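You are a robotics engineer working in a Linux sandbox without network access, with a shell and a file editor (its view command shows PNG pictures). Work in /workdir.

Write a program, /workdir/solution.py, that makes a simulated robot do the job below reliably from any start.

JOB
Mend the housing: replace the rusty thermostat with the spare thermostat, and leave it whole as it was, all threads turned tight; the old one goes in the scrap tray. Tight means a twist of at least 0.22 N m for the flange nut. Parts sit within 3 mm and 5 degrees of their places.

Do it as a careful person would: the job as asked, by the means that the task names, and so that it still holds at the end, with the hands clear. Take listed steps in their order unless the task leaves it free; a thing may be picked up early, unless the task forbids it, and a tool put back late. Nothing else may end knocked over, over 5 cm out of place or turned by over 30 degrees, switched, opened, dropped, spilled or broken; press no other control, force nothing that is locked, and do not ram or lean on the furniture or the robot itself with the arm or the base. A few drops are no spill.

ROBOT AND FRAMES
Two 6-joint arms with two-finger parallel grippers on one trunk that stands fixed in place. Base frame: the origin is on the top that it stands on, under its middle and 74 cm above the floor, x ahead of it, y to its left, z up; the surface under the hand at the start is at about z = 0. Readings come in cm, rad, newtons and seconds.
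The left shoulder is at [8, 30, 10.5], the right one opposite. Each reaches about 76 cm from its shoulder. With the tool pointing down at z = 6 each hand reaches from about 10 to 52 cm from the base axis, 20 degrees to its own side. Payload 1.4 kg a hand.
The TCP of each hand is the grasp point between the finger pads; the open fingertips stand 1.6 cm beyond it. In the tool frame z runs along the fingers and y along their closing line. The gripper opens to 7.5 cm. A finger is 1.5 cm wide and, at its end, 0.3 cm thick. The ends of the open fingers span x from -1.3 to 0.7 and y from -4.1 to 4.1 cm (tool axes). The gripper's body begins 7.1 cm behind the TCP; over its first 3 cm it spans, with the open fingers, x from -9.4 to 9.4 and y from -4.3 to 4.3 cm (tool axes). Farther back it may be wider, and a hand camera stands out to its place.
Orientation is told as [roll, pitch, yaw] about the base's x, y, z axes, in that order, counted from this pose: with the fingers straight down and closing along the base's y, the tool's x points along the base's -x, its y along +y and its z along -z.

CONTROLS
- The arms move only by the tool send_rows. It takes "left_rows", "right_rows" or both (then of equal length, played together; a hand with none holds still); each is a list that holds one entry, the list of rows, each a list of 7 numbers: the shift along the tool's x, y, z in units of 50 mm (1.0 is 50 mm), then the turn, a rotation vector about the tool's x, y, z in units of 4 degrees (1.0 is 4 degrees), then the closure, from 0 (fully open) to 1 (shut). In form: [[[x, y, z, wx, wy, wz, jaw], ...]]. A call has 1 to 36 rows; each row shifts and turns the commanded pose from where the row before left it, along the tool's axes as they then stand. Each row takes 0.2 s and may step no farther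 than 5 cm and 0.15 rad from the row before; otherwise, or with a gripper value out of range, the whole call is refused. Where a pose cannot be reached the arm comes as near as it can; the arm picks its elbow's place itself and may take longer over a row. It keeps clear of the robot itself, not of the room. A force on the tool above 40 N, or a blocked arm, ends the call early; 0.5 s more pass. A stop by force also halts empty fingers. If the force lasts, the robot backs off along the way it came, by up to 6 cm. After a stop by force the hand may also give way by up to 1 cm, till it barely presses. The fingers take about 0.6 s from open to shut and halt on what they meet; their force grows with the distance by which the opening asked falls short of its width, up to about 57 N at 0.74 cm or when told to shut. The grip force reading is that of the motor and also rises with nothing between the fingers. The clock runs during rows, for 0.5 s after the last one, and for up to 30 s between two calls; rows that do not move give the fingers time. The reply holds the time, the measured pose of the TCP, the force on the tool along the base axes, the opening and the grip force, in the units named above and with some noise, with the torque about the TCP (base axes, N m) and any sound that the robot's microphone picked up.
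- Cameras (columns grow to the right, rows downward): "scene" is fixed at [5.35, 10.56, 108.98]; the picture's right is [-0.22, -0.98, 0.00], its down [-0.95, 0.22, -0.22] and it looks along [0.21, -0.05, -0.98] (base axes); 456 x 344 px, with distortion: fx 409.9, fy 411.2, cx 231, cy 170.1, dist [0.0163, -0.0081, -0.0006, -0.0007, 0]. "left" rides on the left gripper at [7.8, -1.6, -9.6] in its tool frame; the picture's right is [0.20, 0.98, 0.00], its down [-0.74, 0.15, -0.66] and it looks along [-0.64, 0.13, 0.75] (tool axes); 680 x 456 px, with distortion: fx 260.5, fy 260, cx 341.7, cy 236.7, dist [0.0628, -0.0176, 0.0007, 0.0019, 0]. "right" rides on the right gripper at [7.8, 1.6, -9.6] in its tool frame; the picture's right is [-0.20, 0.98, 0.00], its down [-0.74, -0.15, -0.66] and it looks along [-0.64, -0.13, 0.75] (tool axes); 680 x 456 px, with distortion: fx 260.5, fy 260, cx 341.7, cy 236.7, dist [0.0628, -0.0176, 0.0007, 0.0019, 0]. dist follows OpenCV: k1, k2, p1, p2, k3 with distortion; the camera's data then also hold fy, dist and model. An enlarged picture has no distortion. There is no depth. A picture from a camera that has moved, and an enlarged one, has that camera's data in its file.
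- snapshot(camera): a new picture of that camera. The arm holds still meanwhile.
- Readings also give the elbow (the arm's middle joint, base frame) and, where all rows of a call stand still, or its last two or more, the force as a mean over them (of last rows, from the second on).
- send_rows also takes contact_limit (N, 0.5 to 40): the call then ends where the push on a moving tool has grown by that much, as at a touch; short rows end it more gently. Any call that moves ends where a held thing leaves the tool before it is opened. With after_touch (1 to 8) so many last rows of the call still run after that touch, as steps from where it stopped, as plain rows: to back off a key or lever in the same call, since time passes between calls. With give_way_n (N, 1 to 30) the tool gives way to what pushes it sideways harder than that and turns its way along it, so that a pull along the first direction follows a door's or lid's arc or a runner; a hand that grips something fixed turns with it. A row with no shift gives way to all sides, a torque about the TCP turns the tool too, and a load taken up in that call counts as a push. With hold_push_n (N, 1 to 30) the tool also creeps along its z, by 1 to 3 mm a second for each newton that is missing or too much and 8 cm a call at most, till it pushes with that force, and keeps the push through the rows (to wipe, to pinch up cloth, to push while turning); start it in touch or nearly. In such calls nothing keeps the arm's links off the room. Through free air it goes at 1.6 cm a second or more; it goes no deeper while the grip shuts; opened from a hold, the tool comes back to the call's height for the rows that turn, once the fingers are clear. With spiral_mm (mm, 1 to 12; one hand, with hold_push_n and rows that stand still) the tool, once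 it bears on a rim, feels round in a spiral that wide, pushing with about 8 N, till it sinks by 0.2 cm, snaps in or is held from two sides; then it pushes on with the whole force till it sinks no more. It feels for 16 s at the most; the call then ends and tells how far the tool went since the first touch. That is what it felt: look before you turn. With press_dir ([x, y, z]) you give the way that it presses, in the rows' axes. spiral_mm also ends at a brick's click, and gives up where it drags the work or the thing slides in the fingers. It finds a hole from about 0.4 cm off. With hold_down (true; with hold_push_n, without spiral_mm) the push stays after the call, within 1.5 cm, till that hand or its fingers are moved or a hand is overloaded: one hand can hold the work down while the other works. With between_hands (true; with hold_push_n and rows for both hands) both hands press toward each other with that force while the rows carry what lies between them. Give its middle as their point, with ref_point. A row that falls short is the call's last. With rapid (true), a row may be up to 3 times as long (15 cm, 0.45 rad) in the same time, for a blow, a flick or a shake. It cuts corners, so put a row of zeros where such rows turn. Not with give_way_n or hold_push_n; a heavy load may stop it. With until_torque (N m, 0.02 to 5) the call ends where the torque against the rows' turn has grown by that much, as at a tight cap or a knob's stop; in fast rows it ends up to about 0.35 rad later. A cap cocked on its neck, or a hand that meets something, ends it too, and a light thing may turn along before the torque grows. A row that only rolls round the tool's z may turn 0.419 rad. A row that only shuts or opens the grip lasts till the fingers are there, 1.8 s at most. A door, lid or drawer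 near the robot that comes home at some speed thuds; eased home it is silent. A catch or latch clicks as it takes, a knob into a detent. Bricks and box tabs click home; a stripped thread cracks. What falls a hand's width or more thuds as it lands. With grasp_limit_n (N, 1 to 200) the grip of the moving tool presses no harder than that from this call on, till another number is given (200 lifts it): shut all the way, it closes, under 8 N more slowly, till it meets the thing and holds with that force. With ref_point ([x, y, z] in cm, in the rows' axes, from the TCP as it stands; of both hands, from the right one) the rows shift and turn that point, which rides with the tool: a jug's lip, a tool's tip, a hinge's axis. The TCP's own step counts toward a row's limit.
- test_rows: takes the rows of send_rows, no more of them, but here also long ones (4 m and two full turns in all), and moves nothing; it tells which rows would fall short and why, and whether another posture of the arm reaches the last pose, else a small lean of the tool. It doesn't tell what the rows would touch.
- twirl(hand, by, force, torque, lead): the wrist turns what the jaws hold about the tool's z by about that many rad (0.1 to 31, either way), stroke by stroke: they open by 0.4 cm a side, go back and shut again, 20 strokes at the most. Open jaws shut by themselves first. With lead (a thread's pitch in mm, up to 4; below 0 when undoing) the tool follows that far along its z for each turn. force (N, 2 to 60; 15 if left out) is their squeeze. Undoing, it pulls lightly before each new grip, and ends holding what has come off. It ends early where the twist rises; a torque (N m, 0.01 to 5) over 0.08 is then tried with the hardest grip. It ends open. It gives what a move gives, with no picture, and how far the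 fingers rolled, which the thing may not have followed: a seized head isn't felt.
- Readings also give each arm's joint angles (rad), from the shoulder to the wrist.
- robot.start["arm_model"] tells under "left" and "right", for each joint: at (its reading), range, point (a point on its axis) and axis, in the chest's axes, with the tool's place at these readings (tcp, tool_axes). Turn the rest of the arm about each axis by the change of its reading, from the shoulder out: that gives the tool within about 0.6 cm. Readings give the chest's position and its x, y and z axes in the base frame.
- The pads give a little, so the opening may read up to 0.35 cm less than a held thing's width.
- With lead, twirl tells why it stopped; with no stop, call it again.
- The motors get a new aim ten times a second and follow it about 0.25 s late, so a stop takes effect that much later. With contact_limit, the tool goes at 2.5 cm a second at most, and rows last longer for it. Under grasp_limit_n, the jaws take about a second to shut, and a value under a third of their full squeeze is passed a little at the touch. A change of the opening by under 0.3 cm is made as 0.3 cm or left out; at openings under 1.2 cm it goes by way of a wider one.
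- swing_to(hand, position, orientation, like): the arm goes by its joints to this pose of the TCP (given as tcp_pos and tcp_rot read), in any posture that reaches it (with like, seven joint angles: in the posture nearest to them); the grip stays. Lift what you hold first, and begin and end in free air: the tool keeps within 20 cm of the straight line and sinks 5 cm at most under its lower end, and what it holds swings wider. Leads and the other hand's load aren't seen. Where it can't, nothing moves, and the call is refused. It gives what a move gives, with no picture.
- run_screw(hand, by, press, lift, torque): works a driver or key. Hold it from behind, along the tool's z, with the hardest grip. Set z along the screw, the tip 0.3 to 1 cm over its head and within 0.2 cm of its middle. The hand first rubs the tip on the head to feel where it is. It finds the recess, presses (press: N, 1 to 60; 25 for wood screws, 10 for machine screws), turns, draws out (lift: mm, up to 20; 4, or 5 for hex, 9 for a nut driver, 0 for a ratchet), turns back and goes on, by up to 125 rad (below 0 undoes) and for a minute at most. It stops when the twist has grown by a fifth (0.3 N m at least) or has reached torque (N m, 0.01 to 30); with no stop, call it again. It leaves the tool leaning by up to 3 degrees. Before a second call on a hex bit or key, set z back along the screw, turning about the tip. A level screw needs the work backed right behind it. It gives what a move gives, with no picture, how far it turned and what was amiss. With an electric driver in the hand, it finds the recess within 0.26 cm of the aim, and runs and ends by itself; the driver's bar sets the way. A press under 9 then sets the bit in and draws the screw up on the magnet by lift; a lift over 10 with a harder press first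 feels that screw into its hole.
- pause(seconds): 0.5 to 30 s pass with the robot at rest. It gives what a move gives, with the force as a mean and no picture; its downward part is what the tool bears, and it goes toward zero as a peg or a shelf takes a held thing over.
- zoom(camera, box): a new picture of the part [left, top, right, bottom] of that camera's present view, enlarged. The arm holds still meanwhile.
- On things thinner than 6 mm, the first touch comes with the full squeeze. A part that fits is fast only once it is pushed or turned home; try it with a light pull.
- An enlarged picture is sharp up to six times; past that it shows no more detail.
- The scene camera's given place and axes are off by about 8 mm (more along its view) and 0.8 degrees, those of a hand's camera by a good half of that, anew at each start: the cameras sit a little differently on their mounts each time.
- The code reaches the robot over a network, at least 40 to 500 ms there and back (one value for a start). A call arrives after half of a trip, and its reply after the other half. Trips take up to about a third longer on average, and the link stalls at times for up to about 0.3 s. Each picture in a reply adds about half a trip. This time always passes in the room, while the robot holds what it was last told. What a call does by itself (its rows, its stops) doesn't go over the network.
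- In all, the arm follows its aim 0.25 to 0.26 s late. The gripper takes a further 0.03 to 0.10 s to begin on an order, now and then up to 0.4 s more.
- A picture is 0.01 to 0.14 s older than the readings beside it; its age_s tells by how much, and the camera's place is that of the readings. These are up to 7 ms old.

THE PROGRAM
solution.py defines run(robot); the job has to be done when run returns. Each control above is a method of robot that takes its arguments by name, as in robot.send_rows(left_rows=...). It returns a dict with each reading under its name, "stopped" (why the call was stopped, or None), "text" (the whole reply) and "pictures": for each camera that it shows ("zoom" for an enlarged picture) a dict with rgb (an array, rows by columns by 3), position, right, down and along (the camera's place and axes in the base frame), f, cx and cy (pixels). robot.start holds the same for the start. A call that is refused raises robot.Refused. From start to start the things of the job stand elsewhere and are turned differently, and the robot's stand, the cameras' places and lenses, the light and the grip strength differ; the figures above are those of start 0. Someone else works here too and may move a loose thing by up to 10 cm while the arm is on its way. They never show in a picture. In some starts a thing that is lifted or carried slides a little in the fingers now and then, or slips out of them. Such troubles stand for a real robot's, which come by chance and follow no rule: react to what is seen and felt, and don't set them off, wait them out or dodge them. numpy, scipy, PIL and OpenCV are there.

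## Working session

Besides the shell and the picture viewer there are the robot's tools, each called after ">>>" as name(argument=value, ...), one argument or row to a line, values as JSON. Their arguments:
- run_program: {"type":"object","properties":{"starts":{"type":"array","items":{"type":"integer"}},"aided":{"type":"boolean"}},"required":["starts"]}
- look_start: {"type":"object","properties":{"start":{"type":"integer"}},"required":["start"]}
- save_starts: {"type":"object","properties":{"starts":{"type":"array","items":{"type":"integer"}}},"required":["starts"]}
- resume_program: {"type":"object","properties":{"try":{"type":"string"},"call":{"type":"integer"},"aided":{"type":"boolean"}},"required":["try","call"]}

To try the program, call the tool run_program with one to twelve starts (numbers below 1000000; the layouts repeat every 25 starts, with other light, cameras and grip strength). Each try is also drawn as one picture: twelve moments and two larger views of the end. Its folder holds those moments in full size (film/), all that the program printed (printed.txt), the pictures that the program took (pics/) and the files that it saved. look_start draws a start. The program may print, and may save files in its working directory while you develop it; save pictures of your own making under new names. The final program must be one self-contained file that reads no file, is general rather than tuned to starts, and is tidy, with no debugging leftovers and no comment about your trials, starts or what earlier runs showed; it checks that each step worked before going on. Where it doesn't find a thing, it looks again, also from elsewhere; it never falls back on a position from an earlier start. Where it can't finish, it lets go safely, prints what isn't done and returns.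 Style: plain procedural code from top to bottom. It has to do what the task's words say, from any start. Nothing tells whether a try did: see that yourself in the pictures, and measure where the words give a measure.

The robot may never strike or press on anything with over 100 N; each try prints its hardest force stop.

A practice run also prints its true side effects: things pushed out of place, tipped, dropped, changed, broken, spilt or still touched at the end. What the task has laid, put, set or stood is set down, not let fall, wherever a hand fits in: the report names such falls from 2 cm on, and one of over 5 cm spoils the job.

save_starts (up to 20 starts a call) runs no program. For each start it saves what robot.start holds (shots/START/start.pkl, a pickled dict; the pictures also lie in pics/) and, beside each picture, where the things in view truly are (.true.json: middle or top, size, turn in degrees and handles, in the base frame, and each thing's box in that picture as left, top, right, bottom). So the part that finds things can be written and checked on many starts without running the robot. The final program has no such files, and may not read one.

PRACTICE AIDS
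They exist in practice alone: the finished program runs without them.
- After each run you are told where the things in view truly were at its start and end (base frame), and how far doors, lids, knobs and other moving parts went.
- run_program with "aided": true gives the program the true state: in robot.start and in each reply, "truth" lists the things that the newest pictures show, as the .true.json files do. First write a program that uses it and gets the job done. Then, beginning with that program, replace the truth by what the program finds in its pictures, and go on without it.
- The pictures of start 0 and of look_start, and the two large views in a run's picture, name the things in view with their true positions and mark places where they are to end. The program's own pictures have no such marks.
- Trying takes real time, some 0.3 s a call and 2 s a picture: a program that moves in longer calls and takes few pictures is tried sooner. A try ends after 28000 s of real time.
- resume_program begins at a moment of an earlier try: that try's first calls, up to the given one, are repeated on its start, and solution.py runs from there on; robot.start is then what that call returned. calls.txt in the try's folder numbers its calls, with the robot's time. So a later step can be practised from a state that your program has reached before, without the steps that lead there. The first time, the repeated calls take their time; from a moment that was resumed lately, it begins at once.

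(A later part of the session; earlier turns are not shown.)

View /workdir/v/b.png

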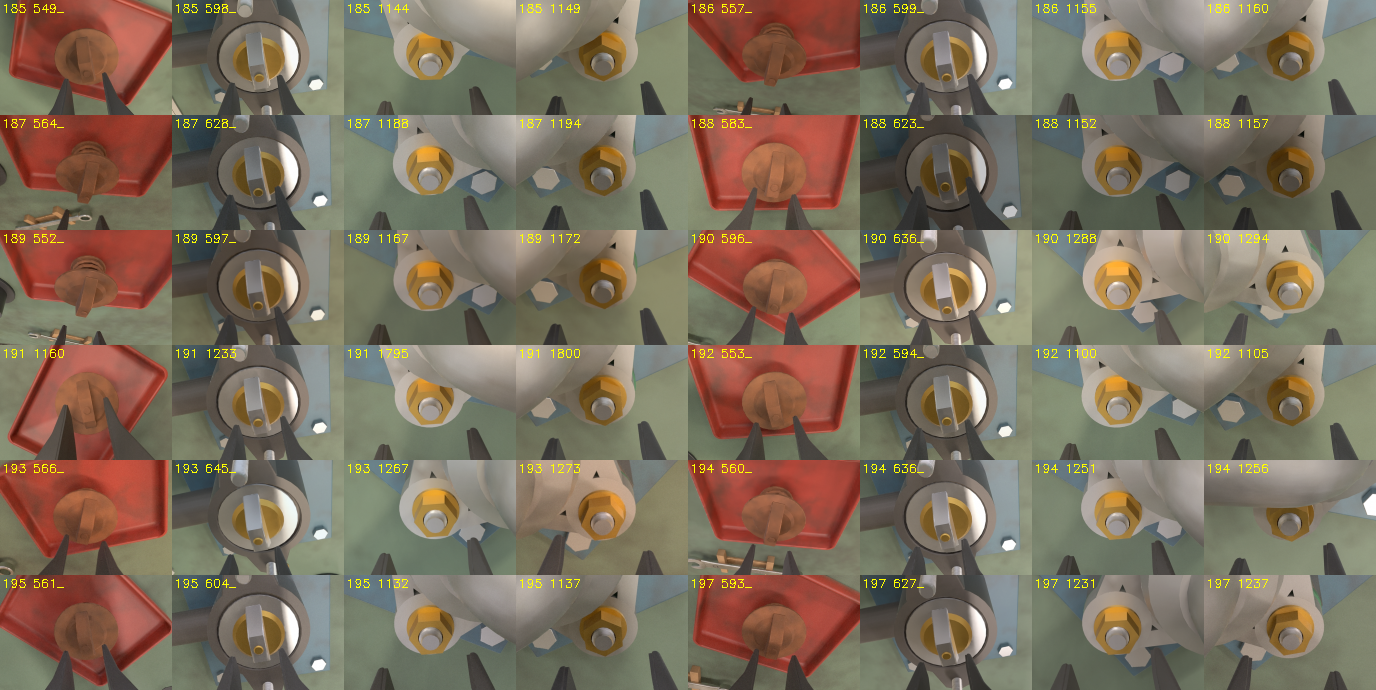

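View /workdir/runs/054_start191/film.png

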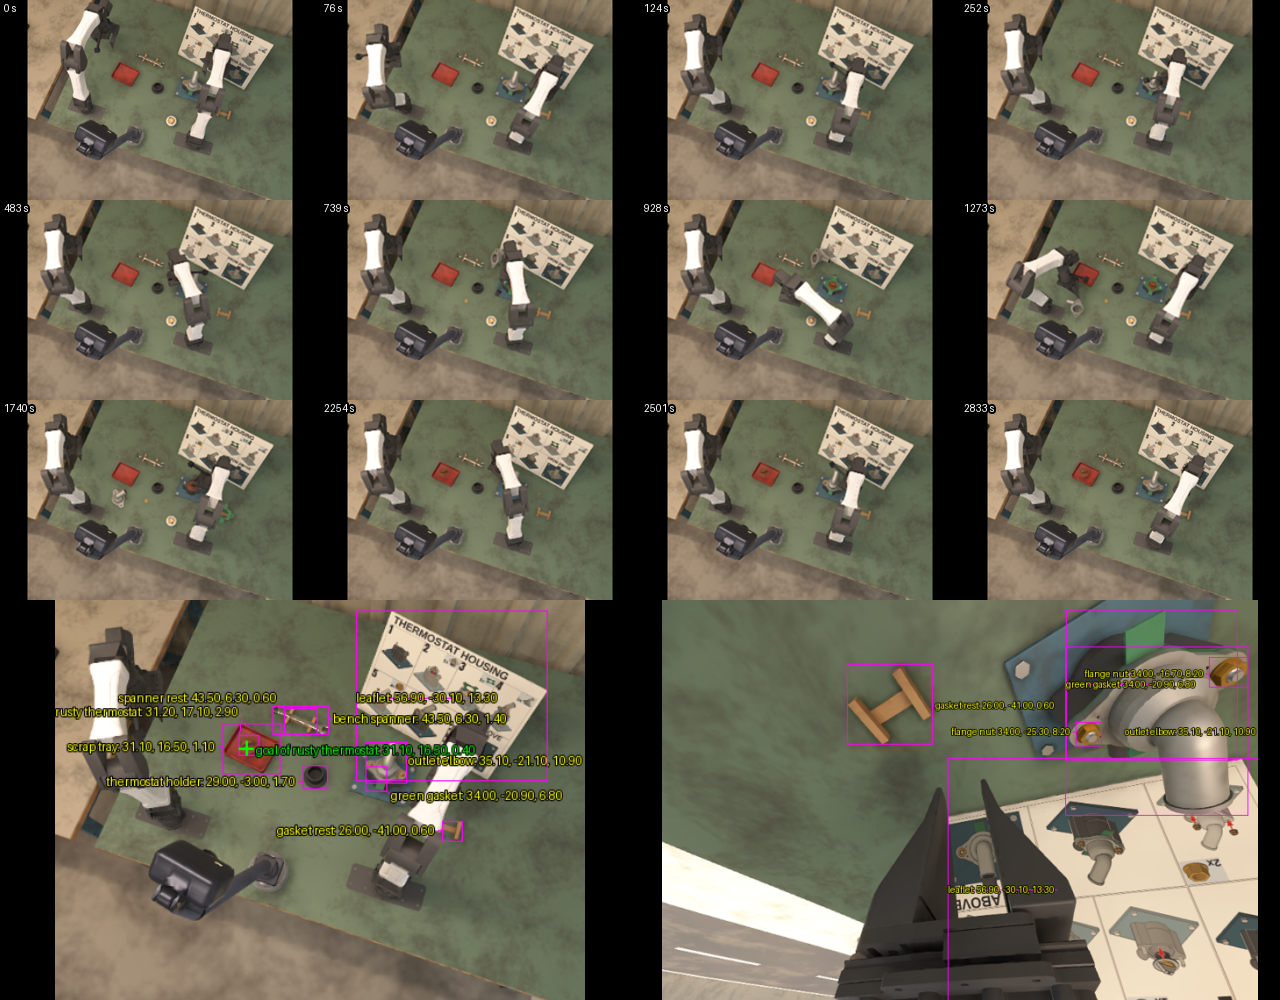

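```bash
cd /workdir && md5sum solution.py keep/v050.py && python3 -m py_compile solution.py && echo compiled && wc -l solution.py && grep -nE "open\(|pickle|truth|imwrite|\.save\(" solution.py | head
```

```text
bada39abf8e323d3676f25fe7886be29  solution.py
bada39abf8e323d3676f25fe7886be29  keep/v050.py
compiled
2005 solution.py
```

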